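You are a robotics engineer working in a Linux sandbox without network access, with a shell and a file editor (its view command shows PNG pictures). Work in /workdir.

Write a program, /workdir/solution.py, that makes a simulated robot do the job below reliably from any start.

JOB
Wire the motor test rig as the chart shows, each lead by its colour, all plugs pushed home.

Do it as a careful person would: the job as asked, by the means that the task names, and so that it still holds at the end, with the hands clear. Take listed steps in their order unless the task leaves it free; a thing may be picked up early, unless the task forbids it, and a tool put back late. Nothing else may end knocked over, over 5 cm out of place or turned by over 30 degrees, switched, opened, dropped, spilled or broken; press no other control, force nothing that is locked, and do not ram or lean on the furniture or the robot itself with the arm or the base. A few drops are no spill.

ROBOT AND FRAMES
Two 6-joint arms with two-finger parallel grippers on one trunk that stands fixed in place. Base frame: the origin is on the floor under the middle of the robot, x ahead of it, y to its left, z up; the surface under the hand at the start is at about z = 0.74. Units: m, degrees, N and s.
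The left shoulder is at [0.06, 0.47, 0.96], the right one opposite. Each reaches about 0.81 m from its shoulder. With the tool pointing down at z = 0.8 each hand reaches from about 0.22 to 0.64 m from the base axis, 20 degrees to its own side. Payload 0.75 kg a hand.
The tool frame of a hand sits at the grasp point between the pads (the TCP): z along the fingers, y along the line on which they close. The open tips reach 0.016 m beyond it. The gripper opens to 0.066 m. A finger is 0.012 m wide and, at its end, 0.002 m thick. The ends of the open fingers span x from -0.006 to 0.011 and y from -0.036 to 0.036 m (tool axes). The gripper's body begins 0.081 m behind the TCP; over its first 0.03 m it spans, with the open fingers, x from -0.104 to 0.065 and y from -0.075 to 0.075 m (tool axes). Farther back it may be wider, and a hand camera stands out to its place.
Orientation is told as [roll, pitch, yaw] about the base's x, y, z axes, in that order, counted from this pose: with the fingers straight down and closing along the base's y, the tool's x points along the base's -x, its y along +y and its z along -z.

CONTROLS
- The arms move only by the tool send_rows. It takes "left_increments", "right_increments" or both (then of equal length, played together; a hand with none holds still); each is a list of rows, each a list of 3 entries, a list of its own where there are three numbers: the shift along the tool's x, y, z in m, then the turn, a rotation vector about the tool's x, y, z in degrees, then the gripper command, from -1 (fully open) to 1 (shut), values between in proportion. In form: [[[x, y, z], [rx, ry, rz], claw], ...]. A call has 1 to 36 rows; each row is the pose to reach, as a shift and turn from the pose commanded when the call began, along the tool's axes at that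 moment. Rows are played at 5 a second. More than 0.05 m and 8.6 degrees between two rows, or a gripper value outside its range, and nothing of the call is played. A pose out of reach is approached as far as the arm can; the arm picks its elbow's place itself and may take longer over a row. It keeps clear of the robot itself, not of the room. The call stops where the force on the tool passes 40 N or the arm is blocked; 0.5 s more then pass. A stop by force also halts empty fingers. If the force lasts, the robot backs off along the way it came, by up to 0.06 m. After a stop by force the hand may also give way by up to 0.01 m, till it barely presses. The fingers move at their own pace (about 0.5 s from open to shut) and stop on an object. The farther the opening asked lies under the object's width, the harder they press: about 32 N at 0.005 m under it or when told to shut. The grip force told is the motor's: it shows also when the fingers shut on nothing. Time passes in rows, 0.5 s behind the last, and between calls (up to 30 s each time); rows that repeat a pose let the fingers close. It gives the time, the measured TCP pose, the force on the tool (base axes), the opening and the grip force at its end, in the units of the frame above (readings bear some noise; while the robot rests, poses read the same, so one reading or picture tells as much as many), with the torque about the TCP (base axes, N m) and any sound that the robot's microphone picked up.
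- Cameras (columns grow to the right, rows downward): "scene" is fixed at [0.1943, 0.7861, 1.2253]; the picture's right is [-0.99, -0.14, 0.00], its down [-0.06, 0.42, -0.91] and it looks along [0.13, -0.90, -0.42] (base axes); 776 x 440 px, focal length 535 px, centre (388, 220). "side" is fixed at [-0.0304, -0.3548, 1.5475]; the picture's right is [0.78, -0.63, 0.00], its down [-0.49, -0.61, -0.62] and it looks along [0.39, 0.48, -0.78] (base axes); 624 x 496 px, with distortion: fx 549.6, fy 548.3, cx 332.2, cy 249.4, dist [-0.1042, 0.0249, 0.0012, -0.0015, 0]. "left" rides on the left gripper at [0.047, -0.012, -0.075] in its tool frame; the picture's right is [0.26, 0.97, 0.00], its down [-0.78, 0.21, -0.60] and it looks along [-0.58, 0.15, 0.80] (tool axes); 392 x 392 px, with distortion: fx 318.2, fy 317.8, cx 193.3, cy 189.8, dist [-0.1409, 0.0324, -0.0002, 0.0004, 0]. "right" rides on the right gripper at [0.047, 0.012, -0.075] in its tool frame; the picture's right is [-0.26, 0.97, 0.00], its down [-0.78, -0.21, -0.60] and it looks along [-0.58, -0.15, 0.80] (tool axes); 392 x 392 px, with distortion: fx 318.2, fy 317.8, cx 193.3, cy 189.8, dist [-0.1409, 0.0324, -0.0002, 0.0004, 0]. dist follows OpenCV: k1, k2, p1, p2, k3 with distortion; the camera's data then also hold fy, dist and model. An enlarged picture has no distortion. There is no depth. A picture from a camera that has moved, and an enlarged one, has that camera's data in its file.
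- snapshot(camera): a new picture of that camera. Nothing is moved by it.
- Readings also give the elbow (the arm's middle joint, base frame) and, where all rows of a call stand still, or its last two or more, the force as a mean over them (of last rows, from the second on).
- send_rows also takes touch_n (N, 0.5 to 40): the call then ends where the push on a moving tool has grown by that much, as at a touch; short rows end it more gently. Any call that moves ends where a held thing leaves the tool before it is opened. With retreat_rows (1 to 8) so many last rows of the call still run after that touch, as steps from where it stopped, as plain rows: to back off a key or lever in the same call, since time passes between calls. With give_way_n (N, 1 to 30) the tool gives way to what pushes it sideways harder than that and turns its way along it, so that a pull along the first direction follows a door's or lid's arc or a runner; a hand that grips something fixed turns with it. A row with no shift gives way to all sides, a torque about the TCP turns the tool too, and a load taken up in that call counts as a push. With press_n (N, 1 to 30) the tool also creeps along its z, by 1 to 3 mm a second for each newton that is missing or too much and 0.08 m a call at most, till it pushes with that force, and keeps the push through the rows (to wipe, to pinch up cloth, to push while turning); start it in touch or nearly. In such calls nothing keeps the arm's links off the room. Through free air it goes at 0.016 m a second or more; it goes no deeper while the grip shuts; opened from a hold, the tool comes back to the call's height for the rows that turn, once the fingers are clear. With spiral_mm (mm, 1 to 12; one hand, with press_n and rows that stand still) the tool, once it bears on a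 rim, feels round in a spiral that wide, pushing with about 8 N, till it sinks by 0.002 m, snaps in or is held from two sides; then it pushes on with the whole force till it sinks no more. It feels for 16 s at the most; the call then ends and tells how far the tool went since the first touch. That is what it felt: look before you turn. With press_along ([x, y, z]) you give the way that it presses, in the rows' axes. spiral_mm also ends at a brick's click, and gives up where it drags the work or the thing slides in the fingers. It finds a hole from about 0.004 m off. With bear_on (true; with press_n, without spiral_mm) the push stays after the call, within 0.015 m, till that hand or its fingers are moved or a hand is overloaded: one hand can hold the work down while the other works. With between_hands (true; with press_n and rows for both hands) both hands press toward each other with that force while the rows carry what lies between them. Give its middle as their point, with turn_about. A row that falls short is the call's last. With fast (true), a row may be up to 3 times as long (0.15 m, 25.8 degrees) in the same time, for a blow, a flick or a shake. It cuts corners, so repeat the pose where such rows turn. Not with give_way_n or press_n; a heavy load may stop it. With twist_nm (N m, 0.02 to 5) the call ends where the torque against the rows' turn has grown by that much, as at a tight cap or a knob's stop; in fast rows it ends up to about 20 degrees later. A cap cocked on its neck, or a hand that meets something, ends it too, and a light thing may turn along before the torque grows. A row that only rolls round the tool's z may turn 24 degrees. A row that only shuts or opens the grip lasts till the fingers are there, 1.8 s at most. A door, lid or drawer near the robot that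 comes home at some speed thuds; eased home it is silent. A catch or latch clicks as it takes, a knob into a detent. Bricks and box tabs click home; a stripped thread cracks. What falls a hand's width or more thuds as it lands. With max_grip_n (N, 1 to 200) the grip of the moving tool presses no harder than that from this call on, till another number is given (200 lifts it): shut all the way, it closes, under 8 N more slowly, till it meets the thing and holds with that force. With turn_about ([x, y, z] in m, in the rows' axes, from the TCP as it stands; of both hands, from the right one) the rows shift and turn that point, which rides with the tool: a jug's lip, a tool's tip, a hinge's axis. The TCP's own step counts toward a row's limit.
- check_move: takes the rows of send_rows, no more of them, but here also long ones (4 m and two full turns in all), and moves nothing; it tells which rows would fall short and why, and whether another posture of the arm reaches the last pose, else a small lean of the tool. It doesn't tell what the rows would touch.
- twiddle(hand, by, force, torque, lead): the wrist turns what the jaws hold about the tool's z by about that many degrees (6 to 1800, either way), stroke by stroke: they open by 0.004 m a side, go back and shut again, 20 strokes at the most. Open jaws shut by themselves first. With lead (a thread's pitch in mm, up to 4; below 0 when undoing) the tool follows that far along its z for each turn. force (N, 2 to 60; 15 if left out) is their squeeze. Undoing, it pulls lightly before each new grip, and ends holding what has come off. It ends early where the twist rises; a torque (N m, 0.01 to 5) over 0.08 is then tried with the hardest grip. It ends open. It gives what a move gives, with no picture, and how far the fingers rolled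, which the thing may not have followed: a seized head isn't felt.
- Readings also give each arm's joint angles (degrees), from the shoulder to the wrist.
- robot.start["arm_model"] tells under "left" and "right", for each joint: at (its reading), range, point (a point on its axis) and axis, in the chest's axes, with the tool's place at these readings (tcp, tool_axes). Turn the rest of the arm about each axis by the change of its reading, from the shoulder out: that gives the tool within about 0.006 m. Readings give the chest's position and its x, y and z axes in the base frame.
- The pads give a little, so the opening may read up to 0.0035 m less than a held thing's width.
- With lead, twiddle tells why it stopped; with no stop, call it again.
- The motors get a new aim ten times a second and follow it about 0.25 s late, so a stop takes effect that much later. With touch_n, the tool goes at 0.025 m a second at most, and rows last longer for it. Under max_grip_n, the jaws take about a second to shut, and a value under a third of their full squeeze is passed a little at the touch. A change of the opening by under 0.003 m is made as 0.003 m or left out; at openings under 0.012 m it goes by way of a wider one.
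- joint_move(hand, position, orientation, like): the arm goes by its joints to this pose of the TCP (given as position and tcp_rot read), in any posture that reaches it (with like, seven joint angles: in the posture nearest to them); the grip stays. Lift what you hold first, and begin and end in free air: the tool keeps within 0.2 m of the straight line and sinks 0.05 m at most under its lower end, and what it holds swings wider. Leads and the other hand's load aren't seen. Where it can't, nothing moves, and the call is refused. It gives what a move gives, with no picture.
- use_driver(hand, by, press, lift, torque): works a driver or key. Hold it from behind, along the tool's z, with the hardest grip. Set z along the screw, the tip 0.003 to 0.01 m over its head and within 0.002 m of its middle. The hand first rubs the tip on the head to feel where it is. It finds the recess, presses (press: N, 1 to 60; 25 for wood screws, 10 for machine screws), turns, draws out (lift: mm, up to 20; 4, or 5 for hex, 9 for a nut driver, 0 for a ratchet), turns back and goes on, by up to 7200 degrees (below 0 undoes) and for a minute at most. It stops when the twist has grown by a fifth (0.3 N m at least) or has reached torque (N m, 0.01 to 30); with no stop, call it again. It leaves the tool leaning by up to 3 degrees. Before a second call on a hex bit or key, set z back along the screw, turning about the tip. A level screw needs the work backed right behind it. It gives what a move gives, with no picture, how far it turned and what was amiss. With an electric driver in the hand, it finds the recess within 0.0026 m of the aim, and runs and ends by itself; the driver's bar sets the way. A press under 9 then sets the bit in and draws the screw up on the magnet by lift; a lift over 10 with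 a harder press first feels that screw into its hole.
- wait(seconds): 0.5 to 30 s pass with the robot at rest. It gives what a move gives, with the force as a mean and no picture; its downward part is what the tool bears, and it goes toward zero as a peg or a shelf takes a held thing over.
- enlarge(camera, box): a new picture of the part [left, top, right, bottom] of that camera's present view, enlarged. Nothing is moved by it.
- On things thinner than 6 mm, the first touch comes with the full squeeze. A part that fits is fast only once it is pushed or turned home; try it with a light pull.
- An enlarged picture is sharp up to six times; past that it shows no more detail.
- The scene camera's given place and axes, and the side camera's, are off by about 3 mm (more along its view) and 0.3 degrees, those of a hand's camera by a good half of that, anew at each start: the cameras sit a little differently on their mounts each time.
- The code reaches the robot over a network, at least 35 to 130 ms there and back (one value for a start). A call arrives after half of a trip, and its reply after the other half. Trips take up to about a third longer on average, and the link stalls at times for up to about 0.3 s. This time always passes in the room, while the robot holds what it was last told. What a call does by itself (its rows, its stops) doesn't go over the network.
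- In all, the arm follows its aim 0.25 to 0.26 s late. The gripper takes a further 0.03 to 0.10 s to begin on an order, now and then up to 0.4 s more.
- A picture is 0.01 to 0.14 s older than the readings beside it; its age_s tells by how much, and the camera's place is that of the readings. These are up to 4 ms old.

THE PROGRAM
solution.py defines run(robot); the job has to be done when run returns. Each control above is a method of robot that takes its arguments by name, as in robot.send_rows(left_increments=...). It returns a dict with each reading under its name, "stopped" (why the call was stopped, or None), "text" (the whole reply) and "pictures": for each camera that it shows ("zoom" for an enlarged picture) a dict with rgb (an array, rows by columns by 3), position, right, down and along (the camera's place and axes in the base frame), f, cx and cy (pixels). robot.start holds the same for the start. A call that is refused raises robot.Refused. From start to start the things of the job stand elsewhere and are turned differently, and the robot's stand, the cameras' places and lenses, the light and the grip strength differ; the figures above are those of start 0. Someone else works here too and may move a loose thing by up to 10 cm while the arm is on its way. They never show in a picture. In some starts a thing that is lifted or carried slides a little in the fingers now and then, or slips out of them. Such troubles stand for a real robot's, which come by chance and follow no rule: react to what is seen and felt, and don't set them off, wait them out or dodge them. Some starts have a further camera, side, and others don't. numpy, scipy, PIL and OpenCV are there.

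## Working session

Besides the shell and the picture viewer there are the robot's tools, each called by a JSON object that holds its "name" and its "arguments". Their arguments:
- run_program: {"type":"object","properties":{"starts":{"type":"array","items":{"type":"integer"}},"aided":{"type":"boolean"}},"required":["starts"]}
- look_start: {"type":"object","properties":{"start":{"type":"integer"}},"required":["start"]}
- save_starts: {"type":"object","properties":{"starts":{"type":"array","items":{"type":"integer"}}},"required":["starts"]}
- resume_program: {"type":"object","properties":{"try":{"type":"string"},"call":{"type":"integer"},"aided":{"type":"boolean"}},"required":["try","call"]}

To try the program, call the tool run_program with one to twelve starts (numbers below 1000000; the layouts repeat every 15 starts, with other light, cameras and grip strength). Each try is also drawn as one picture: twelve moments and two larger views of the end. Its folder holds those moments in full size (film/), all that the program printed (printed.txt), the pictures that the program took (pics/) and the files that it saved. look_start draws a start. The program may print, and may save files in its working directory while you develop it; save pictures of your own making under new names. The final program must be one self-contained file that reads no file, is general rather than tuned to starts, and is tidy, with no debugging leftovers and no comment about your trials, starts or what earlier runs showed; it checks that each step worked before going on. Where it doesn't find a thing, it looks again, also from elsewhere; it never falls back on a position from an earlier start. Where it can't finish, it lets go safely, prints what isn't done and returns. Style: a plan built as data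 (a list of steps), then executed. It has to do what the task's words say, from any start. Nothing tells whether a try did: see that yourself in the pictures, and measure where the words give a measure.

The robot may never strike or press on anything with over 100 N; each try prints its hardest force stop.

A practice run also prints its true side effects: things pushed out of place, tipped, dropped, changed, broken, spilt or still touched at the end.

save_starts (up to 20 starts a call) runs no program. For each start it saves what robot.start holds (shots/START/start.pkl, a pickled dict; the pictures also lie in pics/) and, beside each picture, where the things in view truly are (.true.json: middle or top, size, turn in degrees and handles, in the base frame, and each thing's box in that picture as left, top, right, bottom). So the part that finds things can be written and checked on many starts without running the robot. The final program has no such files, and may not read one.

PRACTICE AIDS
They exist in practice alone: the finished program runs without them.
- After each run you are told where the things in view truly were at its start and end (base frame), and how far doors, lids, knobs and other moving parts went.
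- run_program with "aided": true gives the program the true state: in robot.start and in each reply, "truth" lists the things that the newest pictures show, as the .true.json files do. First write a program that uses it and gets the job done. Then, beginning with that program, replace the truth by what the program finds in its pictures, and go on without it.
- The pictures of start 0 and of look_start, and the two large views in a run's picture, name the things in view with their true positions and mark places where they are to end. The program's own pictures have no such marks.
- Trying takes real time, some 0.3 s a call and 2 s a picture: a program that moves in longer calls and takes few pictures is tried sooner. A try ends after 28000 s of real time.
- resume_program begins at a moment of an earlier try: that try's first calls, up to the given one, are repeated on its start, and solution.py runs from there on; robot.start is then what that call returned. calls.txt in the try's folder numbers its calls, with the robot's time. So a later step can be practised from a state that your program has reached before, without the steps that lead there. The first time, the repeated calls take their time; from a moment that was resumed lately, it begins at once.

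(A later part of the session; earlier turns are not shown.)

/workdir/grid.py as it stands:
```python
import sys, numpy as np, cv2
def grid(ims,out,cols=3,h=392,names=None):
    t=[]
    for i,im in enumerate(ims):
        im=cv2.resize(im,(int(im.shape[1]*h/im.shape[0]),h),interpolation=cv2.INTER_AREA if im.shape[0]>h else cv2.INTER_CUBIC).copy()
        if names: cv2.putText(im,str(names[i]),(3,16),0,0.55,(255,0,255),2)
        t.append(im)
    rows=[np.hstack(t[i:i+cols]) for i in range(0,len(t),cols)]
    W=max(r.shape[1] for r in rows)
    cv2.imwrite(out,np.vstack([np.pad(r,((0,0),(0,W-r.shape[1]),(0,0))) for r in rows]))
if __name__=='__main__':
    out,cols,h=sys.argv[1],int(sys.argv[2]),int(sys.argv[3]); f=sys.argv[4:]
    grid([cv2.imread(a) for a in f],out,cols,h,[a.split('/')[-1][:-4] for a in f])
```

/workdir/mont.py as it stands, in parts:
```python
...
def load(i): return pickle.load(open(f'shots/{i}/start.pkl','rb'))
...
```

View /workdir/v/a.png

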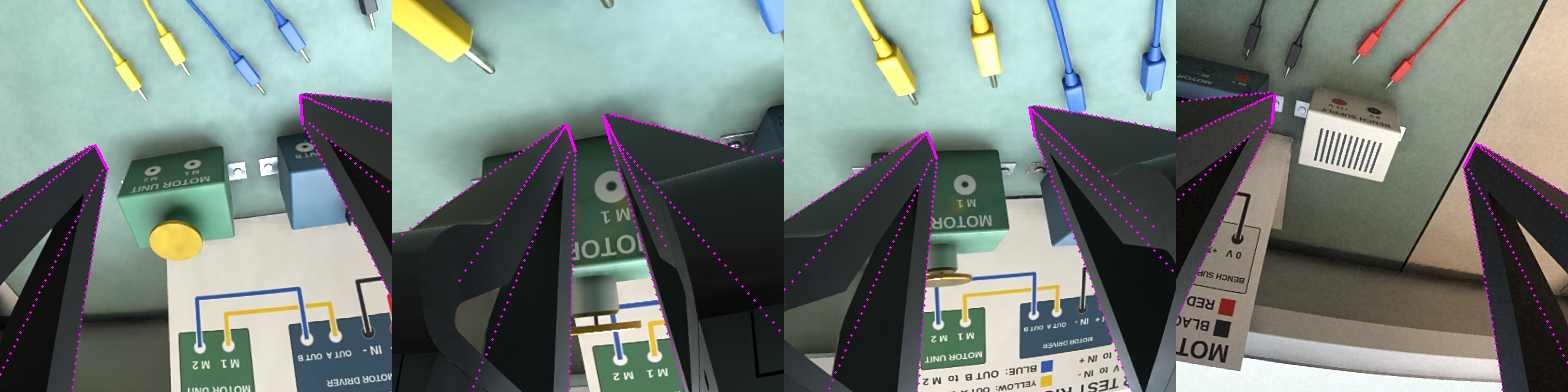

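```bash
cd /workdir; cat > src/a_models.py <<'E'
"""Wire the motor test rig: four leads, eight banana plugs, each pushed home in its socket.

The arms' readings are some millimetres and degrees off, so all is measured by fitting the
outlines of boxes, sockets, plugs and fingers to the hand cameras' pictures.
Units are metres and radians unless a name or comment says otherwise; poses are 4 x 4 matrices.
"""
from collections import namedtuple

import cv2
import numpy as np
from numpy.linalg import inv, norm
from scipy.spatial import ConvexHull
from scipy.spatial.transform import Rotation

DEG = np.pi / 180

# The rig, left to right. A box's frame lies at the foot of its front, x pointing into the box.
Box = namedtuple("Box", "along_row width rgb")
BOXES = [Box(0.205, 0.11, (150, 152, 145)), Box(0.0, 0.18, (45, 78, 108)), Box(-0.205, 0.11, (45, 110, 68))]
BOX_DEPTH, BOX_HEIGHT, SOCKET_HEIGHT = 0.075, 0.075, 0.034
SOCKETS = {"0 V": (0, 0.022), "+12 V": (0, -0.022),
           "IN +": (1, 0.066), "IN -": (1, 0.024), "OUT A": (1, -0.024), "OUT B": (1, -0.066),
           "M 1": (2, 0.022), "M 2": (2, -0.022)}
CHART = {"black": ("0 V", "IN -"), "red": ("+12 V", "IN +"),
         "yellow": ("OUT A", "M 1"), "blue": ("OUT B", "M 2")}
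TABLE_Z, TABLE_RGB = 0.74, (125, 160, 148)

# A plug's frame lies in the middle of its body, x pointing along the pin.
PLUG_HALF, PLUG_NOSE, PLUG_TIP, PLUG_TAIL = 0.006, 0.015, 0.031, -0.025


class Failed(Exception):
    """A step did not work."""


# ---------------------------------------------------------------- poses and shapes

def frame(position=(0, 0, 0), rotation=np.eye(3)):
    pose = np.eye(4)
    pose[:3, :3], pose[:3, 3] = rotation, position
    return pose


def twist(*six):
    """The pose of a shift and a rotation vector."""
    return frame(six[:3], Rotation.from_rotvec(six[3:]).as_matrix())


def gap(start, end):
    """Shift and rotation vector from one pose to another, in the axes that both are given in."""
    return np.r_[end[:3, 3] - start[:3, 3], Rotation.from_matrix(end[:3, :3] @ start[:3, :3].T).as_rotvec()]


def nudged(pose, step):
    """The pose that lies at this gap from the given one."""
    return frame(pose[:3, 3] + step[:3], Rotation.from_rotvec(step[3:]).as_matrix() @ pose[:3, :3])


def carried(pose, points):
    return points @ pose[:3, :3].T + pose[:3, 3]


def level(x, y, z, yaw=0.0):
    return twist(x, y, z, 0, 0, yaw)


def yaw_of(pose):
    return np.arctan2(pose[1, 0], pose[0, 0])


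def leaning(tilt):
    """The tool's pose in a level frame, its fingers tilted from straight down towards that frame's x."""
    return twist(0, 0, 0, 0, np.pi - tilt, 0)


class Shape:
    """A convex solid or flat figure, given by points on it."""

    def __init__(self, points):
        self.points = np.array(points, float)
        self.planes = None
        if np.ptp(self.points, axis=0).min() > 0:
            self.planes = np.unique(ConvexHull(self.points).equations.round(6), axis=0)

    def blocks(self, eye, points, margin):
        """Which of the points this solid, grown by the margin, hides from the eye."""
        height = self.planes[:, :3] @ eye + self.planes[:, 3] - margin
        rate = (points - eye) @ self.planes[:, :3].T
        reach = -height / np.where(np.abs(rate) < 1e-12, 1e-12, rate)
        return np.where(rate < 0, reach, 0).max(1) < np.minimum(np.where(rate >= 0, reach, 1).min(1), 1)


def rounded_block(low, high, radius):
    round_, up = np.meshgrid(*[np.linspace(0, np.pi / 2, 5)] * 2)
    octant = np.stack([np.cos(round_) * np.cos(up), np.sin(round_) * np.cos(up), np.sin(up)], -1).reshape(-1, 3)
    middle, half = np.add(high, low) / 2, np.subtract(high, low) / 2
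    return Shape(np.vstack([middle + np.array([i, j, k]) * (half - radius + radius * octant[:21])
                            for i in (-1, 1) for j in (-1, 1) for k in (-1, 1)]))


def turned(profile, sides=16):
    """The figure of revolution about x through these (x, radius) pairs."""
    angles = np.linspace(0, 2 * np.pi, sides, endpoint=False)
    return Shape([(x, r * np.cos(a), r * np.sin(a)) for x, r in profile for a in angles])


BOX_SHAPES = [rounded_block((0, -b.width / 2, 0), (BOX_DEPTH, b.width / 2, BOX_HEIGHT), 0.003) for b in BOXES]
SOCKET_SHAPES = [turned([(0, 0.009)], 48), turned([(0, 0.0023)], 24)]
PLUG_BODY = rounded_block((-PLUG_NOSE, -PLUG_HALF, -PLUG_HALF), (PLUG_NOSE, PLUG_HALF, PLUG_HALF), 0.0015)
PLUG_PIN = turned([(PLUG_NOSE, 0.002)] + [(PLUG_TIP - 0.002 + 0.002 * np.sin(a), 0.002 * np.cos(a))
                                          for a in np.linspace(0, 1.5, 5)])
PLUG_SLEEVE = turned([(-PLUG_NOSE, 0.0042), (PLUG_TAIL, 0.0028)])
PLUG_CORD = turned([(PLUG_TAIL, 0.003), (PLUG_TAIL - 0.02, 0.004)], 8)
PLUG_SHAPES = [PLUG_BODY, PLUG_PIN, PLUG_SLEEVE]

# The finger on the tool's +y side and the slide that carries it, measured from its pad.
FINGER = np.array([(0.0081, 0, 0.017), (-0.0018, 0, 0.017), (0.0081, 0.002, 0.017), (-0.0018, 0.002, 0.017),
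                   (0.0209, 0.0066, -0.05), (-0.0259, 0.0066, -0.05), (0.0209, 0.033, -0.05), (-0.0259, 0.033, -0.05)])
SLIDE = np.array([(x, y, z) for x, z in ((0.0305, -0.047), (0.0265, -0.037), (0.0, -0.04), (0.0, -0.062), (0.029, -0.062))
                  for y in (0.0055, 0.04)])
FINGERS = {side: (Shape(FINGER * (1, side, 1)), Shape(SLIDE * (1, side, 1))) for side in (-1, 1)}
FINGER_TIP = np.array([0.003, 0.0, 0.017])
E
cat > src/b_vision.py <<'E'


# ---------------------------------------------------------------- fitting shapes to pictures

class View:
    """A picture with its camera."""

    def __init__(self, picture):
        self.rgb = picture["rgb"]
        self.focal = np.array([picture["f"], picture.get("fy", picture["f"])])
        self.centre = np.array([picture["cx"], picture["cy"]])
        self.lens = picture.get("dist", np.zeros(5))
        axes = np.column_stack([picture["right"], picture["down"], picture["along"]])
        self.told = frame(picture["position"], Rotation.from_matrix(axes).as_matrix())
        self.tones = cv2.GaussianBlur(np.sqrt(self.rgb.astype(np.float32) / 255), (0, 0), 0.8)

    def project(self, points):
        """Pixels of points that are given in the camera's frame."""
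        x, y = np.moveaxis(points[..., :2] / np.maximum(points[..., 2:], 1e-3), -1, 0)
        k1, k2, p1, p2 = self.lens[:4]
        r2 = np.minimum(x * x + y * y, 1.5)
        gain = 1 + k1 * r2 + k2 * r2 * r2
        return self.centre + self.focal * np.stack([x * gain + 2 * p1 * x * y + p2 * (r2 + 2 * x * x),
                                                    y * gain + 2 * p2 * x * y + p1 * (r2 + 2 * y * y)], -1)

    def shows(self, pixels, border=2):
        return ((pixels > border) & (pixels < np.array(self.rgb.shape[1::-1]) - 1 - border)).all(-1)

    def sample(self, pixels, image=None):
        return cv2.remap(self.tones if image is None else image, np.clip(pixels, -9, 9999).astype(np.float32),
                         None, cv2.INTER_LINEAR, borderMode=cv2.BORDER_REPLICATE)

    def outline(self, shape, pose, spacing=4):
        """Points along a shape's outline, in its own frame, and the outline's normals in the picture."""
        seen = carried(pose, shape.points)
        if seen[:, 2].min() < 0.005:
            return np.zeros((0, 3)), np.zeros((0, 2))
        flat = (seen[:, :2] / seen[:, 2:] * self.focal).astype(np.float32)
        first = cv2.convexHull(flat, returnPoints=False)[:, 0]
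        second = np.roll(first, -1)
        sides = flat[second] - flat[first]
        lengths = norm(sides, axis=1) + 1e-9
        marks = np.r_[0, np.cumsum(lengths)]
        places = np.linspace(0, marks[-1], int(np.clip(marks[-1] / spacing, 12, 500)), endpoint=False)
        k = np.searchsorted(marks, places, side="right") - 1
        share = (places - marks[k]) / lengths[k]
        share = (share * seen[first[k], 2] / (share * seen[first[k], 2] + (1 - share) * seen[second[k], 2]))[:, None]
        points = shape.points[first[k]] * (1 - share) + shape.points[second[k]] * share
        return points, sides[k, ::-1] * (1, -1) / lengths[k, None]

    def nearest_edges(self, pixels, normals, span):
        """How far along each normal the likeliest edge lies, and how strong it is."""
        steps = np.arange(-span - 1, span + 1.01, 0.5)
        lines = pixels[:, None] + normals[:, None] * steps[:, None]
        across = (normals[:, ::-1] * (1.2, -1.2))[:, None]
        profile = (self.sample(lines - across) + self.sample(lines) + self.sample(lines + across)) / 3
        slope = norm(profile[:, 2:] - profile[:, :-2], axis=-1)
        before, at, after, steps = slope[:, :-2], slope[:, 1:-1], slope[:, 2:], steps[2:-2]
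        merit = np.where((at >= before) & (at >= after), at * np.exp(-(steps / span) ** 2), 0)
        best = np.arange(len(merit)), merit.argmax(1)
        bend = np.minimum(before[best] - 2 * at[best] + after[best], -1e-6)
        return (steps[best[1]] + np.clip(0.25 * (before[best] - after[best]) / bend, -0.5, 0.5),
                np.where(merit[best] > 0, at[best], 0))

    def best_shift(self, pixels, normals, radius):
        """The shift in the picture that lays the most outline on edges running its way."""
        dx, dy = cv2.Sobel(self.tones, -1, 1, 0), cv2.Sobel(self.tones, -1, 0, 1)
        maps = []
        for angle in np.arange(8) * np.pi / 8:
            along = norm(dx * np.cos(angle) + dy * np.sin(angle), axis=-1)
            athwart = norm(dy * np.cos(angle) - dx * np.sin(angle), axis=-1)
            strength = np.clip(along - 0.7 * athwart, 0, 0.15).astype(np.float32)
            maps.append(np.pad(cv2.GaussianBlur(strength, (0, 0), 1.5 + radius / 25), radius))
        size = 2 * radius + 1
        votes = np.zeros((size, size), np.float32)
        kinds = np.round(np.arctan2(normals[:, 1], normals[:, 0]) / np.pi * 8).astype(int) % 8
        for (u, v), kind in zip(np.round(pixels).astype(int), kinds):
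            votes += maps[kind][v:v + size, u:u + size]
        away = np.linspace(-1, 1, size) ** 2
        votes *= 1 - 0.15 * (away + away[:, None])
        return np.array(np.unravel_index(votes.argmax(), votes.shape)[::-1]) - radius


def hidden(points, solids, margin):
    """Which points lie behind any of the (shape, pose) solids, all in the camera's frame."""
    result = np.zeros(len(points), bool)
    for shape, pose in solids:
        back = inv(pose)
        result |= shape.blocks(back[:3, 3], carried(back, points), margin)
    return result


Fit = namedtuple("Fit", "state covariance support counts")


def fit(view, shapes, poses_of, mean, covariance, screens=(), margin=0.001, search=True):
    """Update a Gaussian belief so that the shapes, at poses_of(state) in the camera's frame, meet the edges seen.

    The screens are (shape, pose) solids that may be in the way. For each shape the result also tells
    how many outline points were in view and how many of them found an edge.
    """
    state, information = mean.copy(), inv(covariance)
    poses = poses_of(state)
    rates = np.array([[gap(a, b) / 1e-6 for a, b in zip(poses, poses_of(state + 1e-6 * unit))]
                      for unit in np.eye(len(state))])
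    result = Fit(mean, covariance, np.zeros(len(shapes)), np.zeros(len(shapes)))
    for span in ((None,) if search else ()) + (9, 6, 4, 3, 3):
        poses = poses_of(state)
        outlines = [view.outline(shape, pose) for shape, pose in zip(shapes, poses)]
        owner = np.concatenate([np.full(len(own), k) for k, (own, _) in enumerate(outlines)])
        points = np.vstack([carried(pose, own) for pose, (own, _) in zip(poses, outlines)])
        normals = np.vstack([own for _, own in outlines])
        keep = view.shows(view.project(points), 4)
        keep[keep] = ~hidden(points[keep], screens, margin)
        for k, shape in enumerate(shapes):
            if shape.planes is not None:
                others = keep & (owner != k)
                keep[others] = ~hidden(points[others], [(shape, poses[k])], -0.0003)
        if keep.sum() < 12:
            return result
        owner, points, normals = owner[keep], points[keep], normals[keep]
        pixels = view.project(points)
        levers = points - np.array(poses)[owner, :3, 3]
        motion = rates[:, owner, :3] + np.cross(rates[:, owner, 3:], levers)
        slopes = ((view.project(points + 1e-6 * motion) - pixels) * normals).sum(-1).T / 1e-6
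        if span is None:
            spread = np.sqrt(np.mean(np.sum(slopes @ covariance * slopes, 1)))
            offsets = normals @ view.best_shift(pixels, normals, int(np.clip(3 * spread, 4, 60)))
            found, scale = np.ones(len(pixels), bool), 1e3
        else:
            offsets, strength = view.nearest_edges(pixels, normals, span)
            found, scale = strength > 0.008, span / 3
        noise = np.maximum(2.0, 0.0005 * view.focal[0] / points[:, 2])
        step = np.zeros(len(state))
        for _ in range(4):
            weighted = slopes.T * (found / (1 + ((offsets - slopes @ step) / scale) ** 2) ** 2 / noise ** 2)
            total = information + weighted @ slopes
            step = np.linalg.solve(total, weighted @ offsets - information @ (state - mean))
        state = state + step
    good = found & (np.abs(offsets - slopes @ step) < 1.2)
    return Fit(state, inv(total), np.bincount(owner, good, len(shapes)), np.bincount(owner, None, len(shapes)))


def share_found(result, which=slice(None)):
    return result.support[which].sum() / max(result.counts[which].sum(), 1)


def tints(rgb):
    """Colour apart from brightness: the logarithms of red and of blue against green."""
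    logs = np.log(np.asarray(rgb, np.float32) + 10)
    return logs[..., (0, 2)] - logs[..., 1:2]


def find_row(views):
    """Place (x, y, yaw) of the row of boxes whose colours agree best with the pictures, and that agreement."""
    spots, colours = [], []
    for box in BOXES:
        for y in box.along_row + np.linspace(-0.44, 0.44, 6) * box.width:
            spots += [(0, y, 0.01), (0, y, 0.05), (0, y, 0.068), (0.008, y, BOX_HEIGHT), (0.067, y, BOX_HEIGHT)]
            spots += [(-0.012, y, 0), (-0.03, y, 0)]
            colours += [box.rgb] * 5 + [TABLE_RGB] * 2
    spots, expected = np.array(spots) + (0, 0, TABLE_Z), tints(colours)
    maps = [tints(cv2.GaussianBlur(view.rgb, (0, 0), 2)) for view in views]

    def agreement(xs, ys, yaw):
        places = np.stack(np.meshgrid(xs, ys, [0.0]), -1).reshape(-1, 1, 3)
        points = carried(level(0, 0, 0, yaw), spots) + places
        total = np.zeros(len(places))
        for view, image in zip(views, maps):
            pixels = view.project(carried(inv(view.told), points))
            used = view.shows(pixels)[..., None]
            count = used.sum(1, keepdims=True) + 1e-6
            seen, model = (used * (a - (used * a).sum(1, keepdims=True) / count)
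                           for a in (view.sample(pixels, image), expected))
            total += (seen * model).sum((1, 2)) / np.sqrt(
                ((seen ** 2).sum((1, 2)) + 1) * ((expected - expected.mean(0)) ** 2).sum())
        k = total.argmax()
        return total[k] / len(views), places[k, 0, 0], places[k, 0, 1], yaw

    _, x, y, yaw = max(agreement(np.arange(0.3, 0.7, 0.012), np.arange(-0.35, 0.35, 0.012), yaw)
                       for yaw in np.arange(-24, 25, 3) * DEG)
    near = np.linspace(-0.018, 0.018, 13)
    score, *place = max(agreement(x + near, y + near, yaw + turn) for turn in np.arange(-4, 4.1, 0.5) * DEG)
    return np.array(place), score
E
cat src/a_models.py src/b_vision.py > lib.py; cat > trow.py <<'E'
from lib import *
import pickle,time
from grid import grid
np.set_printoptions(precision=4,suppress=True,linewidth=160)
ims=[]
for i in range(20):
    s=pickle.load(open(f'shots/{i}/start.pkl','rb')); V={c:View(p) for c,p in s['pictures'].items()}
    t=time.time(); out=[]
    for cs in (['scene','side','left','right'],['scene','left','right'],['scene'],['side'],['left','right']):
        p,sc=find_row([V[c] for c in cs]); out.append(f'{p[0]:.3f} {p[1]:6.3f} {p[2]/DEG:5.1f} ({sc:.2f})')
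        if len(cs)==4: P=p
    print(i,' | '.join(out),round(time.time()-t,1))
E
python3 trow.py
```

```text
0 0.468  0.043  -1.5 (0.37) | 0.468  0.049  -1.5 (0.42) | 0.462  0.049   0.5 (0.75) | 0.714  0.067  14.0 (0.54) | 0.471  0.043  -2.5 (0.26) 6.5
1 0.468  0.139  -2.0 (0.53) | 0.459  0.136   0.5 (0.46) | 0.465  0.139  -2.0 (0.79) | 0.471  0.139  -1.0 (0.78) | 0.456  0.136   1.5 (0.33) 6.8
2 0.531  0.001  -5.0 (0.52) | 0.537 -0.002  -3.0 (0.49) | 0.528 -0.008  -1.0 (0.78) | 0.510 -0.053   0.0 (0.72) | 0.531  0.001  -7.5 (0.37) 6.4
3 0.477 -0.017  -2.0 (0.50) | 0.483 -0.020   1.0 (0.43) | 0.474  0.004   4.0 (0.66) | 0.471 -0.005   0.0 (0.79) | 0.477 -0.017  -3.5 (0.38) 6.6
4 0.477  0.058  -2.5 (0.43) | 0.474  0.040  -1.0 (0.36) | 0.480  0.019  -3.0 (0.61) | 0.465  0.067   2.0 (0.70) | 0.555  0.040 -23.0 (0.27) 7.2
5 0.474  0.136  -0.5 (0.46) | 0.474  0.136   0.0 (0.41) | 0.474  0.148   0.5 (0.71) | 0.465  0.115  -1.0 (0.68) | 0.474  0.136  -0.5 (0.28) 7.2
6 0.480  0.028  -6.0 (0.44) | 0.480  0.028  -6.0 (0.42) | 0.459  0.025   0.0 (0.72) | 0.465  0.088  -4.5 (0.61) | 0.486  0.025  -3.0 (0.33) 7.1
7 0.513 -0.011   1.0 (0.53) | 0.525 -0.014   1.0 (0.47) | 0.522 -0.008  -1.5 (0.78) | 0.513 -0.002   0.5 (0.77) | 0.531 -0.017   0.5 (0.36) 6.8
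8 0.468 -0.020   0.5 (0.51) | 0.468 -0.020   0.5 (0.45) | 0.468 -0.023  -1.0 (0.72) | 0.465  0.007   0.0 (0.76) | 0.465 -0.020   2.0 (0.33) 7.2
9 0.492  0.001  -2.0 (0.43) | 0.492  0.001  -2.0 (0.39) | 0.492  0.001  -2.5 (0.73) | 0.468  0.019   3.0 (0.59) | 0.474 -0.017  -3.5 (0.29) 7.1
10 0.516 -0.008   0.0 (0.41) | 0.516 -0.026  -0.5 (0.34) | 0.519 -0.008  -1.0 (0.61) | 0.519  0.007  -0.5 (0.65) | 0.510 -0.029   1.5 (0.22) 7.1
11 0.471 -0.062  -0.5 (0.47) | 0.471 -0.065  -1.5 (0.40) | 0.471 -0.101  -1.5 (0.71) | 0.471 -0.032   1.5 (0.73) | 0.459 -0.068   1.5 (0.29) 6.6
12 0.474  0.085  -1.5 (0.51) | 0.474  0.085  -2.5 (0.44) | 0.477  0.067  -1.5 (0.73) | 0.468  0.100   1.0 (0.76) | 0.474  0.085  -2.5 (0.31) 6.9
13 0.477 -0.059  -3.0 (0.44) | 0.477 -0.056  -3.5 (0.41) | 0.459 -0.032  -0.5 (0.71) | 0.468 -0.062   1.0 (0.59) | 0.462 -0.062   2.0 (0.30) 6.6
14 0.519 -0.062  -1.0 (0.52) | 0.522 -0.062  -1.5 (0.47) | 0.525 -0.059  -0.5 (0.79) | 0.516 -0.062   0.0 (0.71) | 0.522 -0.065  -2.0 (0.33) 6.4
15 0.477  0.046  -4.0 (0.46) | 0.474  0.055  -3.0 (0.41) | 0.471  0.046   1.5 (0.78) | 0.462  0.028   0.0 (0.70) | 0.471  0.055  -3.0 (0.27) 6.2
16 0.462  0.136   0.0 (0.45) | 0.459  0.139   0.5 (0.37) | 0.462  0.142  -1.0 (0.70) | 0.462  0.133  -1.0 (0.70) | 0.711  0.025  23.0 (0.24) 6.1
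17 0.534  0.001  -5.0 (0.50) | 0.528 -0.011  -5.0 (0.45) | 0.516 -0.041  -2.5 (0.74) | 0.522  0.010  -0.5 (0.73) | 0.525 -0.002 -12.0 (0.34) 6.3
18 0.474 -0.014  -3.5 (0.39) | 0.471 -0.014  -3.0 (0.42) | 0.465 -0.020  -2.0 (0.64) | 0.462  0.064  -5.0 (0.51) | 0.474 -0.014  -3.5 (0.33) 6.3
19 0.477  0.040  -2.5 (0.48) | 0.477  0.040  -3.0 (0.42) | 0.477  0.019  -3.0 (0.66) | 0.465  0.061   1.5 (0.74) | 0.480  0.037  -1.0 (0.31) 6.2
```

```bash
cd /workdir; cat > src/c_arm.py <<'E'


# ---------------------------------------------------------------- the arms

JOINTS = [0, 1, 3, 4, 5, 6]                                   # the third listed joint is rigid
PLAY = np.array([0.3, 0.62, 0.52, 0.2, 0.15, 0.25]) * DEG     # how far friction holds each joint behind its aim
WIDEST = 0.066


class Arm:
    """One arm, in terms of its own readings."""

    def __init__(self, robot, name):
        self.robot, self.name = robot, name
        self.side = 1 if name == "left" else -1
        model = robot.start["arm_model"][name]
        self.chest = frame(robot.start["chest position"], np.array(robot.start["chest axes"]).T)
        self.zero, self.limits = (np.radians([model[key][j] for j in JOINTS]) for key in ("at", "range"))
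        self.pivots, self.axes = (np.array([model[key][j] for j in JOINTS]) for key in ("point", "axis"))
        self.axes /= norm(self.axes, axis=1, keepdims=True)
        self.flange = frame(model["tcp"], Rotation.from_matrix(np.array(model["tool_axes"]).T).as_matrix())
        self.lag, self.claw = np.zeros(6), -1.0
        self.note(robot.start)
        self.told_mount = inv(self.pose) @ View(robot.start["pictures"][name]).told
        self.mount = self.told_mount

    def note(self, reply):
        turn = Rotation.from_euler("xyz", reply[self.name + "_tcp_rot"], degrees=True).as_matrix()
        self.pose = frame(reply[self.name + "_position"], turn @ leaning(0)[:3, :3])
        self.angles = self.solve(self.pose, np.radians(reply[self.name + "_joint angles"])[JOINTS])
        self.width = reply[self.name + "_width"]
        self.force = np.array(reply.get(self.name + "_mean force", reply[self.name + "_contact_force"]))

    def chain(self, angles):
        """The tool's pose and the Jacobian at these joint angles."""
        pose, pivots, axes = self.chest, [], []
        for pivot, axis, turn in zip(self.pivots, self.axes, Rotation.from_rotvec(
                self.axes * (angles - self.zero)[:, None]).as_matrix()):
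            pivots.append(carried(pose, pivot))
            axes.append(pose[:3, :3] @ axis)
            pose = pose @ frame(pivot - turn @ pivot, turn)
        pose = pose @ self.flange
        return pose, np.hstack([np.cross(axes, pose[:3, 3] - pivots), axes]).T

    def solve(self, goal, angles=None):
        """Joint angles for a pose, sought from the given ones or else from the usual posture."""
        if angles is None:
            bearing = np.arctan2(self.side * (self.pivots[0, 1] - goal[1, 3]), goal[0, 3] - self.pivots[0, 0])
            angles = np.array([bearing, 0.4, 1.8, -0.4, 0.9, bearing + self.side * yaw_of(goal @ inv(leaning(0)))])
        for _ in range(30):
            pose, jacobian = self.chain(angles)
            step = np.linalg.solve(jacobian.T @ jacobian + 1e-6 * np.eye(6), jacobian.T @ gap(pose, goal))
            angles = angles + step * min(1, 0.4 / (np.abs(step).max() + 1e-9))
            if np.abs(step).max() < 1e-4:
                break
        return angles

    def ease(self, goal):
        """How far the arm is, at this pose, from its limits and from a straight elbow or wrist; below 0: too near."""
        angles = self.solve(goal)
        if norm(gap(self.chain(angles)[0], goal)) > 1e-3:
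            return -1.0
        room = np.minimum(angles - self.limits[:, 0], self.limits[:, 1] - angles).min()
        return min(room - 8 * DEG, angles[2] - 35 * DEG, angles[4] - 8 * DEG)

    def send(self, rows, **options):
        reply = self.robot.send_rows(**{self.name + "_increments": rows}, **options)
        self.note(reply)
        return reply

    def follow(self, goals, stride=0.025, **options):
        """Pass through the poses along straight lines, aiming past the last by what friction holds back."""
        end = self.solve(goals[-1], self.angles if norm(gap(self.pose, goals[-1])) < 0.3 else None)
        last_leg = gap(goals[-2] if len(goals) > 1 else self.pose, goals[-1])
        heading = np.linalg.lstsq(self.chain(end)[1], last_leg, rcond=1e-3)[0]
        firmness = np.clip(np.abs(heading) / (0.12 * DEG) - 0.4, 0, 1)
        lag = self.lag + firmness * (np.sign(heading) * PLAY - self.lag)
        aims = [self.aim(self.pose, self.angles, self.lag), *goals[:-1], self.aim(goals[-1], end, lag)]
        path = []
        for start, goal in zip(aims, aims[1:]):
            leg = gap(start, goal)
            count = int(np.ceil(max(norm(leg[:3]) / stride, norm(leg[3:]) / (5 * DEG), 1)))
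            path += [nudged(start, leg * k / count) for k in range(1, count + 1)]
        path.append(path[-1])
        origin = aims[0]
        while path:
            part, path = path[:36], path[36:]
            steps = [gap(np.eye(4), inv(origin) @ pose) for pose in part]
            reply = self.send([[s[:3].tolist(), np.degrees(s[3:]).tolist(), self.claw] for s in steps], **options)
            if reply["stopped"]:
                self.lag = np.zeros(6)
                return False
            origin = part[-1]
        self.lag = np.clip(lag + end - self.angles, -PLAY, PLAY)
        return True

    def aim(self, pose, angles, lag):
        return nudged(pose, self.chain(angles)[1] @ lag)

    def set_opening(self, width):
        self.claw = float(np.clip(1 - 2 * width / WIDEST, -1, 1))
        self.send([[[0, 0, 0], [0, 0, 0], self.claw]] * 2)

    def fingers(self, mount=None):
        """The fingers, then their slides, as (shape, pose) in the camera's frame."""
        eye = inv(self.mount if mount is None else mount)
        return [(FINGERS[side][part], eye @ level(0, side * self.width / 2, 0)) for part in (0, 1) for side in (-1, 1)]

    def look(self, around=None, size=0):
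        """A picture by the hand's camera: whole, or enlarged about a point in the camera's frame."""
        if around is None:
            return View(self.robot.snapshot(camera=self.name)["pictures"][self.name])
        whole = View(self.robot.start["pictures"][self.name])
        corner = np.clip(whole.project(around) - size / 2, 0, np.array(whole.rgb.shape[1::-1]) - size)
        box = [int(v) for v in (*corner, *(corner + size))]
        return View(self.robot.enlarge(camera=self.name, box=box)["pictures"]["zoom"])

    def find_mount(self):
        """Measure where the camera sits on the hand by how it sees the fingers; tells whether that worked."""
        view, best = self.look(), None
        for start in np.array([(0, 0, 0), (0.002, 0, 0.002), (-0.002, 0, -0.002)]):
            result = fit(view, [shape for shape, _ in self.fingers()[:2]],
                         lambda shift: [pose for _, pose in self.fingers(frame(shift) @ self.told_mount)[:2]],
                         start, np.eye(3) * 0.003 ** 2, self.fingers()[2:])
            if best is None or share_found(result) > share_found(best):
                best = result
        if share_found(best) > 0.6:
            self.mount = frame(best.state) @ self.told_mount
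        return share_found(best) > 0.6
E
cat > src/d_bench.py <<'E'


# ---------------------------------------------------------------- where things truly are

class Bench:
    """A joint belief about the boxes' places, the table's height and the errors of both arms' readings.

    The state holds (x, y, yaw) for each box, the table's height, and for each arm six joint offsets
    and six numbers for the error that these leave, which fades as the arm moves on.
    """

    DRIFT = np.array([0.0012] * 3 + [0.35 * DEG] * 3)

    def __init__(self, arms, row):
        x, y, yaw = row
        self.state, self.covariance = np.zeros(34), np.zeros((34, 34))
        self.state[:10] = [v for b in BOXES
                           for v in (x - b.along_row * np.sin(yaw), y + b.along_row * np.cos(yaw), yaw)] + [TABLE_Z]
        shared = np.vstack([[[1, 0, -b.along_row], [0, 1, 0], [0, 0, 1]] for b in BOXES]) * (0.015, 0.02, 3 * DEG)
        own = [0.002, 0.002, 0.7 * DEG] * 3 + [0.003] + [*np.array([1, 1, 1, 2.5, 2.5, 2.5]) * DEG, *self.DRIFT] * 2
        self.covariance[:9, :9] = shared @ shared.T
        self.covariance += np.diag(np.square(own))
        self.slots = {arm.name: 10 + 12 * k for k, arm in enumerate(arms)}
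        self.last_seen_at = {arm.name: arm.pose for arm in arms}

    @property
    def table(self):
        return self.state[9]

    def box(self, index, state=None):
        state = self.state if state is None else state
        return level(*state[3 * index:3 * index + 2], state[9], state[3 * index + 2])

    def socket(self, name, state=None):
        index, offset = SOCKETS[name]
        return self.box(index, state) @ level(0, offset, SOCKET_HEIGHT)

    def boxes_in(self, camera):
        return [(shape, inv(camera) @ self.box(k)) for k, shape in enumerate(BOX_SHAPES)]

    def kept_share(self, arm, pose):
        way = gap(self.last_seen_at[arm.name], pose)
        return 0.98 * np.exp(-norm(way[:3]) / 0.25 - norm(way[3:]) / 1.0)

    def error(self, arm, pose, angles):
        slot = self.slots[arm.name]
        return (arm.chain(angles)[1] @ self.state[slot:slot + 6]
                + self.kept_share(arm, pose) * self.state[slot + 6:slot + 12])

    def tool(self, arm):
        """Where the arm's tool truly is."""
        return nudged(arm.pose, self.error(arm, arm.pose, arm.angles))

    def camera(self, arm, view):
        """Where the hand's camera truly was for this picture."""
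        pose = view.told @ inv(arm.told_mount)
        return nudged(pose, self.error(arm, pose, arm.angles)) @ arm.mount

    def reading_for(self, arm, goal):
        """What the arm will read when its tool truly is at the goal."""
        reading, angles = goal, arm.angles if norm(gap(arm.pose, goal)) < 0.3 else None
        for _ in range(2):
            angles = arm.solve(reading, angles)
            reading = nudged(goal, -self.error(arm, reading, angles))
        return reading

    def sight(self, arm, view, screens=(), tries=1, margin=0.0015):
        """Learn from the boxes and sockets in a hand camera's picture; returns the fit if it was good."""
        slot, pose = self.slots[arm.name], view.told @ inv(arm.told_mount)
        drift, kept = slice(slot + 6, slot + 12), self.kept_share(arm, pose)
        self.state[drift] *= kept
        self.covariance[drift] *= kept
        self.covariance[:, drift] *= kept
        self.covariance[drift, drift] += np.diag(self.DRIFT ** 2 * (1 - kept ** 2))
        self.last_seen_at[arm.name] = pose
        jacobian = arm.chain(arm.angles)[1]

        def poses_of(state):
            eye = inv(nudged(pose, jacobian @ state[slot:slot + 6] + state[drift]) @ arm.mount)
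            return ([eye @ self.box(k, state) for k in range(len(BOXES))]
                    + [eye @ self.socket(name, state) @ level(-0.0002, 0, 0) for name in SOCKETS for _ in SOCKET_SHAPES])

        shapes, screens = BOX_SHAPES + SOCKET_SHAPES * len(SOCKETS), arm.fingers() + list(screens)
        guesses = np.random.default_rng(0).multivariate_normal(self.state, self.covariance, tries)
        guesses[0], best = self.state, None
        for guess in guesses:
            result = fit(view, shapes, poses_of, self.state, self.covariance, screens, margin, guess)
            if best is None or share_found(result) > share_found(best):
                best = result
            if share_found(best) > 0.85:
                break
        if share_found(best) < 0.62 or best.support.sum() < 20:
            return None
        self.state, self.covariance = best.state, best.covariance
        return best
E
python3 - <<'E'
import re
s=open('/workdir/src/b_vision.py').read()
s=s.replace("screens=(), margin=0.001, search=True):","screens=(), margin=0.001, guess=None):")
s=s.replace("state, information = mean.copy(), inv(covariance)","state, information = mean if guess is None else guess, inv(covariance)")
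s=s.replace("for span in ((None,) if search else ()) + (9, 6, 4, 3, 3):","for span in (None, 9, 6, 4, 3, 3):")
s=s.replace("""            step = np.linalg.solve(total, weighted @ offsets - information @ (state - mean))
""","""            step = np.linalg.solve(total, weighted @ offsets - (information @ (state - mean) if span else 0))
""")
open('/workdir/src/b_vision.py','w').write(s)
s=open('/workdir/src/c_arm.py').read()
s=s.replace("start, np.eye(3) * 0.003 ** 2, self.fingers()[2:])","np.zeros(3), np.eye(3) * 0.003 ** 2, self.fingers()[2:], guess=start)")
open('/workdir/src/c_arm.py','w').write(s)
E
cat > src/z_dev.py <<'E'


# ======== development hooks (not part of the final program)
import os, pickle, sys, time, traceback
np.set_printoptions(precision=4, suppress=True, linewidth=170)
_LOG = []
_T = {"t": 0.0, "calls": 0}
def log(*a):
    with open("dev.txt", "a") as f:
        print("[%3d %5.0fs]" % (_T["calls"], _T["t"]), *a, file=f)
def mm(v): return np.round(np.asarray(v) * 1e3, 1)
def six(v): return "%s mm %s deg" % (mm(v[:3]), np.round(np.degrees(v[3:]), 1))
class _Spy:
    def __init__(self, robot): self._r = robot; self.start = robot.start; self.truth = robot.start.get("truth")
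    def __getattr__(self, name):
        def call(**k):
            o = getattr(self._r, name)(**k)
            _T["calls"] += 1; _T["t"] = o.get("time") or _T["t"]
            if o.get("truth"): self.truth = o["truth"]
            _LOG.append((name, k, {a: b for a, b in o.items() if a != "pictures"}))
            if o.get("stopped"): log("STOP", o["stopped"])
            extra = [l for l in o["text"].split("\n") if not l.startswith(("time", "left_", "right_", "chest", "taken", "left joints", "right joints")) and "f, cx and cy" not in l and l != o.get("stopped")]
            if extra: log("TEXT", extra)
            return o
        return call
_fit = fit
_N = [0]
def overlay(view, shapes, poses, screens=(), margin=0.001):
    im = cv2.resize(view.rgb[..., ::-1], None, fx=2, fy=2, interpolation=cv2.INTER_CUBIC)
    for shape, pose in zip(shapes, poses):
        p, _ = view.outline(shape, pose, 5)
        if len(p):
            p = carried(pose, p); uv = view.project(p); h = hidden(p, screens, margin)
            for u, hh in zip(uv[view.shows(uv)], h[view.shows(uv)]):
                cv2.circle(im, tuple(np.round(u * 2 + .5).astype(int)), 1, (0, 255, 0) if hh else (255, 0, 255), -1)
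    return im
def fit(view, shapes, poses_of, mean, covariance, screens=(), margin=0.001, guess=None):
    r = _fit(view, shapes, poses_of, mean, covariance, screens, margin, guess)
    _N[0] += 1
    kind = "box" if len(shapes) > 5 else "fing" if len(shapes) == 2 else "plug"
    os.makedirs("fits", exist_ok=True)
    name = "fits/%03d_%03d_%s" % (_T["calls"], _N[0], kind)
    cv2.imwrite(name + ".jpg", overlay(view, shapes, poses_of(r.state), screens, margin), [cv2.IMWRITE_JPEG_QUALITY, 80])
    log("   fit", name[5:], "%.2f of %d" % (share_found(r), r.counts.sum()), ("%s/%s" % (r.support.astype(int), r.counts.astype(int))) if kind == "plug" else "")
    return r
_run = run
def run(robot):
    try:
        _run(_Spy(robot))
    except Exception:
        log(traceback.format_exc()); print(traceback.format_exc()[-600:])
    finally:
        pickle.dump(dict(start={a: b for a, b in robot.start.items()}, log=_LOG), open("log.pkl", "wb"))
E
cat > t5.py <<'E'


def run(robot):
    arms = [Arm(robot, "left"), Arm(robot, "right")]
    for arm in arms:
        arm.follow([level(0.24, 0.38 * arm.side, 0.97) @ leaning(5 * DEG)])
        log(arm.name, arm.find_mount(), mm((arm.mount - arm.told_mount)[:3, 3]))
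    views = [View(robot.snapshot(camera=c)["pictures"][c]) for c in ("scene", "side") if c in robot.start["pictures"]]
    row, score = find_row(views)
    log("row", row, score)
    bench = Bench(arms, row)
    for arm in arms:
        own = 1 - arm.side
        for index, back, y, z, tilt, yaw in ((own, .14, 0, .13, 25, 0), (own, .09, -.02, .07, 30, 0), (1, .15, .09, .12, 30, -10), (1, .11, .04, .07, 33, 0)):
            goal = bench.box(index) @ level(-back, y * arm.side, z, yaw * DEG * arm.side) @ leaning(tilt * DEG)
            r = bench.reading_for(arm, goal)
            arm.follow([r])
            ok = bench.sight(arm, arm.look(), tries=12)
            log(arm.name, "ease %.0f" % (arm.ease(goal) / DEG), six(gap(r, arm.pose)), ok is not None, "err", six(gap(arm.pose, bench.tool(arm))))
        for x, y in ((-.2, .08), (-.2, .22)):
            goal = bench.box(1) @ level(x, y * arm.side, 0.19) @ leaning(-5 * DEG)
            arm.follow([bench.reading_for(arm, goal)])
            v = arm.look()
            ok = bench.sight(arm, v)
            pickle.dump(dict(pic=dict(rgb=v.rgb), view=v, camera=bench.camera(arm, v), screens=[(k, p) for k, (s, p) in enumerate(arm.fingers())], state=bench.state, truth=robot.truth), open("top_%s_%d.pkl" % (arm.name, y * 100), "wb")) if False else None
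            log(arm.name, "ease %.0f" % (arm.ease(goal) / DEG), ok is not None, "err", six(gap(arm.pose, bench.tool(arm))))
            np.savez("top_%s_%d.npz" % (arm.name, y * 100), rgb=v.rgb, camera=bench.camera(arm, v), mount=arm.mount, state=bench.state)
        arm.follow([level(0.24, 0.38 * arm.side, 0.97) @ leaning(5 * DEG)])
    log("state", bench.state[:10], "\n", np.degrees(bench.state[10:16]), np.degrees(bench.state[22:28]))
    log("rel", [six(gap(np.eye(4), inv(bench.box(1)) @ bench.box(k))) for k in (0, 2)])
E
cat > build.sh <<'E'
#!/bin/bash
cd /workdir
cat src/[a-y]_*.py > lib.py
cat lib.py $1 src/z_dev.py > solution.py
python3 -c "import ast;ast.parse(open('/workdir/solution.py').read())"
E
chmod +x build.sh; ./build.sh t5.py; rm -f vv*.pkl
```

```text
(no output)
```

{"name": "run_program", "arguments": {"starts": [1,2,13], "aided": true}}

```text
start 1: the program ran to its end; ended at 42 s after 32 calls; force stops 0; side effects: none; picture: runs/006_start1/film.png
truly, at the start (base frame, m): black test lead middle [0.334, 0.25, 0.743]; black banana plug middle [0.432, 0.256, 0.746], turned -101.0 degrees; black banana plug middle [0.422, 0.205, 0.746], turned -101.0 degrees; red test lead middle [0.318, 0.4, 0.743]; red banana plug middle [0.416, 0.386, 0.746], turned -113.0 degrees; red banana plug middle [0.395, 0.338, 0.746], turned -113.0 degrees; yellow test lead middle [0.242, -0.057, 0.743]; yellow banana plug middle [0.317, 0.007, 0.746], turned -65.0 degrees; yellow banana plug middle [0.339, -0.04, 0.746], turned -65.0 degrees; blue test lead middle [0.252, 0.111, 0.743]; blue banana plug middle [0.344, 0.147, 0.746], turned -84.0 degrees; blue banana plug middle [0.349, 0.095, 0.746], turned -84.0 degrees; wiring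 chart middle [0.645, 0.065, 0.873], turned -89.0 degrees; blue resistor block middle [0.362, -0.348, 0.765], turned -90.0 degrees; transistor block middle [0.432, -0.348, 0.766], turned -90.0 degrees
truly, at the end (base frame, m): black test lead middle [0.334, 0.25, 0.743]; black banana plug middle [0.432, 0.256, 0.746], turned -101.0 degrees; black banana plug middle [0.422, 0.205, 0.746], turned -101.0 degrees; red test lead middle [0.318, 0.4, 0.743]; red banana plug middle [0.416, 0.386, 0.746], turned -113.0 degrees; red banana plug middle [0.395, 0.338, 0.746], turned -113.0 degrees; yellow test lead middle [0.242, -0.057, 0.743]; yellow banana plug middle [0.317, 0.007, 0.746], turned -65.0 degrees; yellow banana plug middle [0.339, -0.04, 0.746], turned -65.0 degrees; blue test lead middle [0.252, 0.111, 0.743]; blue banana plug middle [0.344, 0.147, 0.746], turned -84.0 degrees; blue banana plug middle [0.349, 0.095, 0.746], turned -84.0 degrees; capacitor block middle [0.362, -0.4, 0.766], turned -90.0 degrees; blue resistor block middle [0.362, -0.348, 0.765], turned -90.0 degrees; lamp block middle [0.362, -0.452, 0.768], turned -90.0 degrees; block holder middle [0.397, -0.4, 0.748], turned -90.0 degrees

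start 2: the program ran to its end; ended at 43 s after 32 calls; force stops 0; side effects: none; picture: runs/006_start2/film.png
truly, at the start (base frame, m): black test lead middle [0.388, 0.095, 0.743]; black banana plug middle [0.486, 0.105, 0.746], turned -99.0 degrees; black banana plug middle [0.478, 0.054, 0.746], turned -99.0 degrees; red test lead middle [0.378, 0.244, 0.743]; red banana plug middle [0.475, 0.263, 0.746], turned -94.0 degrees; red banana plug middle [0.471, 0.211, 0.746], turned -94.0 degrees; yellow test lead middle [0.306, -0.243, 0.743]; yellow banana plug middle [0.383, -0.18, 0.746], turned -66.0 degrees; yellow banana plug middle [0.404, -0.228, 0.746], turned -66.0 degrees; blue test lead middle [0.354, -0.058, 0.743]; blue banana plug middle [0.428, 0.007, 0.746], turned -64.0 degrees; blue banana plug middle [0.451, -0.04, 0.746], turned -64.0 degrees; wiring chart middle [0.716, 0.032, 0.873], turned -87.0 degrees
truly, at the end (base frame, m): black test lead middle [0.388, 0.095, 0.743]; black banana plug middle [0.486, 0.105, 0.746], turned -99.0 degrees; black banana plug middle [0.478, 0.054, 0.746], turned -99.0 degrees; red test lead middle [0.378, 0.244, 0.743]; red banana plug middle [0.475, 0.263, 0.746], turned -94.0 degrees; red banana plug middle [0.471, 0.211, 0.746], turned -94.0 degrees; yellow test lead middle [0.306, -0.243, 0.743]; yellow banana plug middle [0.383, -0.18, 0.746], turned -66.0 degrees; yellow banana plug middle [0.404, -0.228, 0.746], turned -66.0 degrees; blue test lead middle [0.354, -0.058, 0.743]; blue banana plug middle [0.428, 0.007, 0.746], turned -64.0 degrees; blue banana plug middle [0.451, -0.04, 0.746], turned -64.0 degrees; blue resistor block middle [0.412, -0.498, 0.765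], turned -90.0 degrees; capacitor block middle [0.412, -0.55, 0.766], turned -90.0 degrees; transistor block middle [0.482, -0.498, 0.766], turned -90.0 degrees; block holder middle [0.447, -0.55, 0.748], turned -90.0 degrees

start 13: the program ran to its end; ended at 41 s after 32 calls; force stops 0; side effects: none; picture: runs/006_start13/film.png
truly, at the start (base frame, m): black test lead middle [0.265, 0.052, 0.744]; black banana plug middle [0.358, 0.017, 0.746], turned -125.0 degrees; black banana plug middle [0.326, -0.025, 0.746], turned -125.0 degrees; red test lead middle [0.267, 0.117, 0.744]; red banana plug middle [0.345, 0.181, 0.746], turned -63.0 degrees; red banana plug middle [0.361, 0.133, 0.746], turned -64.0 degrees; yellow test lead middle [0.318, -0.362, 0.743]; yellow banana plug middle [0.384, -0.288, 0.746], turned -57.0 degrees; yellow banana plug middle [0.412, -0.331, 0.746], turned -57.0 degrees; blue test lead middle [0.333, 0.03, 0.743]; blue banana plug middle [0.428, 0.001, 0.746], turned -123.0 degrees; blue banana plug middle [0.4, -0.042, 0.746], turned -123.0 degrees; wiring chart middle [0.646, -0.089, 0.873], turned -89.0 degrees; blue resistor block middle [0.362, -0.548, 0.765], turned -90.0 degrees
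truly, at the end (base frame, m): black test lead middle [0.265, 0.052, 0.744]; black banana plug middle [0.358, 0.017, 0.746], turned -125.0 degrees; black banana plug middle [0.326, -0.025, 0.746], turned -125.0 degrees; red test lead middle [0.267, 0.117, 0.744]; red banana plug middle [0.345, 0.181, 0.746], turned -63.0 degrees; red banana plug middle [0.361, 0.133, 0.746], turned -64.0 degrees; yellow test lead middle [0.318, -0.362, 0.743]; yellow banana plug middle [0.384, -0.288, 0.746], turned -57.0 degrees; yellow banana plug middle [0.412, -0.331, 0.746], turned -57.0 degrees; blue test lead middle [0.333, 0.03, 0.743]; blue banana plug middle [0.428, 0.001, 0.746], turned -123.0 degrees; blue banana plug middle [0.4, -0.042, 0.746], turned -123.0 degrees; blue resistor block middle [0.362, -0.548, 0.765], turned -90.0 degrees; capacitor block middle [0.362, -0.6, 0.766], turned -90.0 degrees; transistor block middle [0.432, -0.548, 0.766], turned -90.0 degrees; block holder middle [0.397, -0.6, 0.748], turned -90.0 degrees
```

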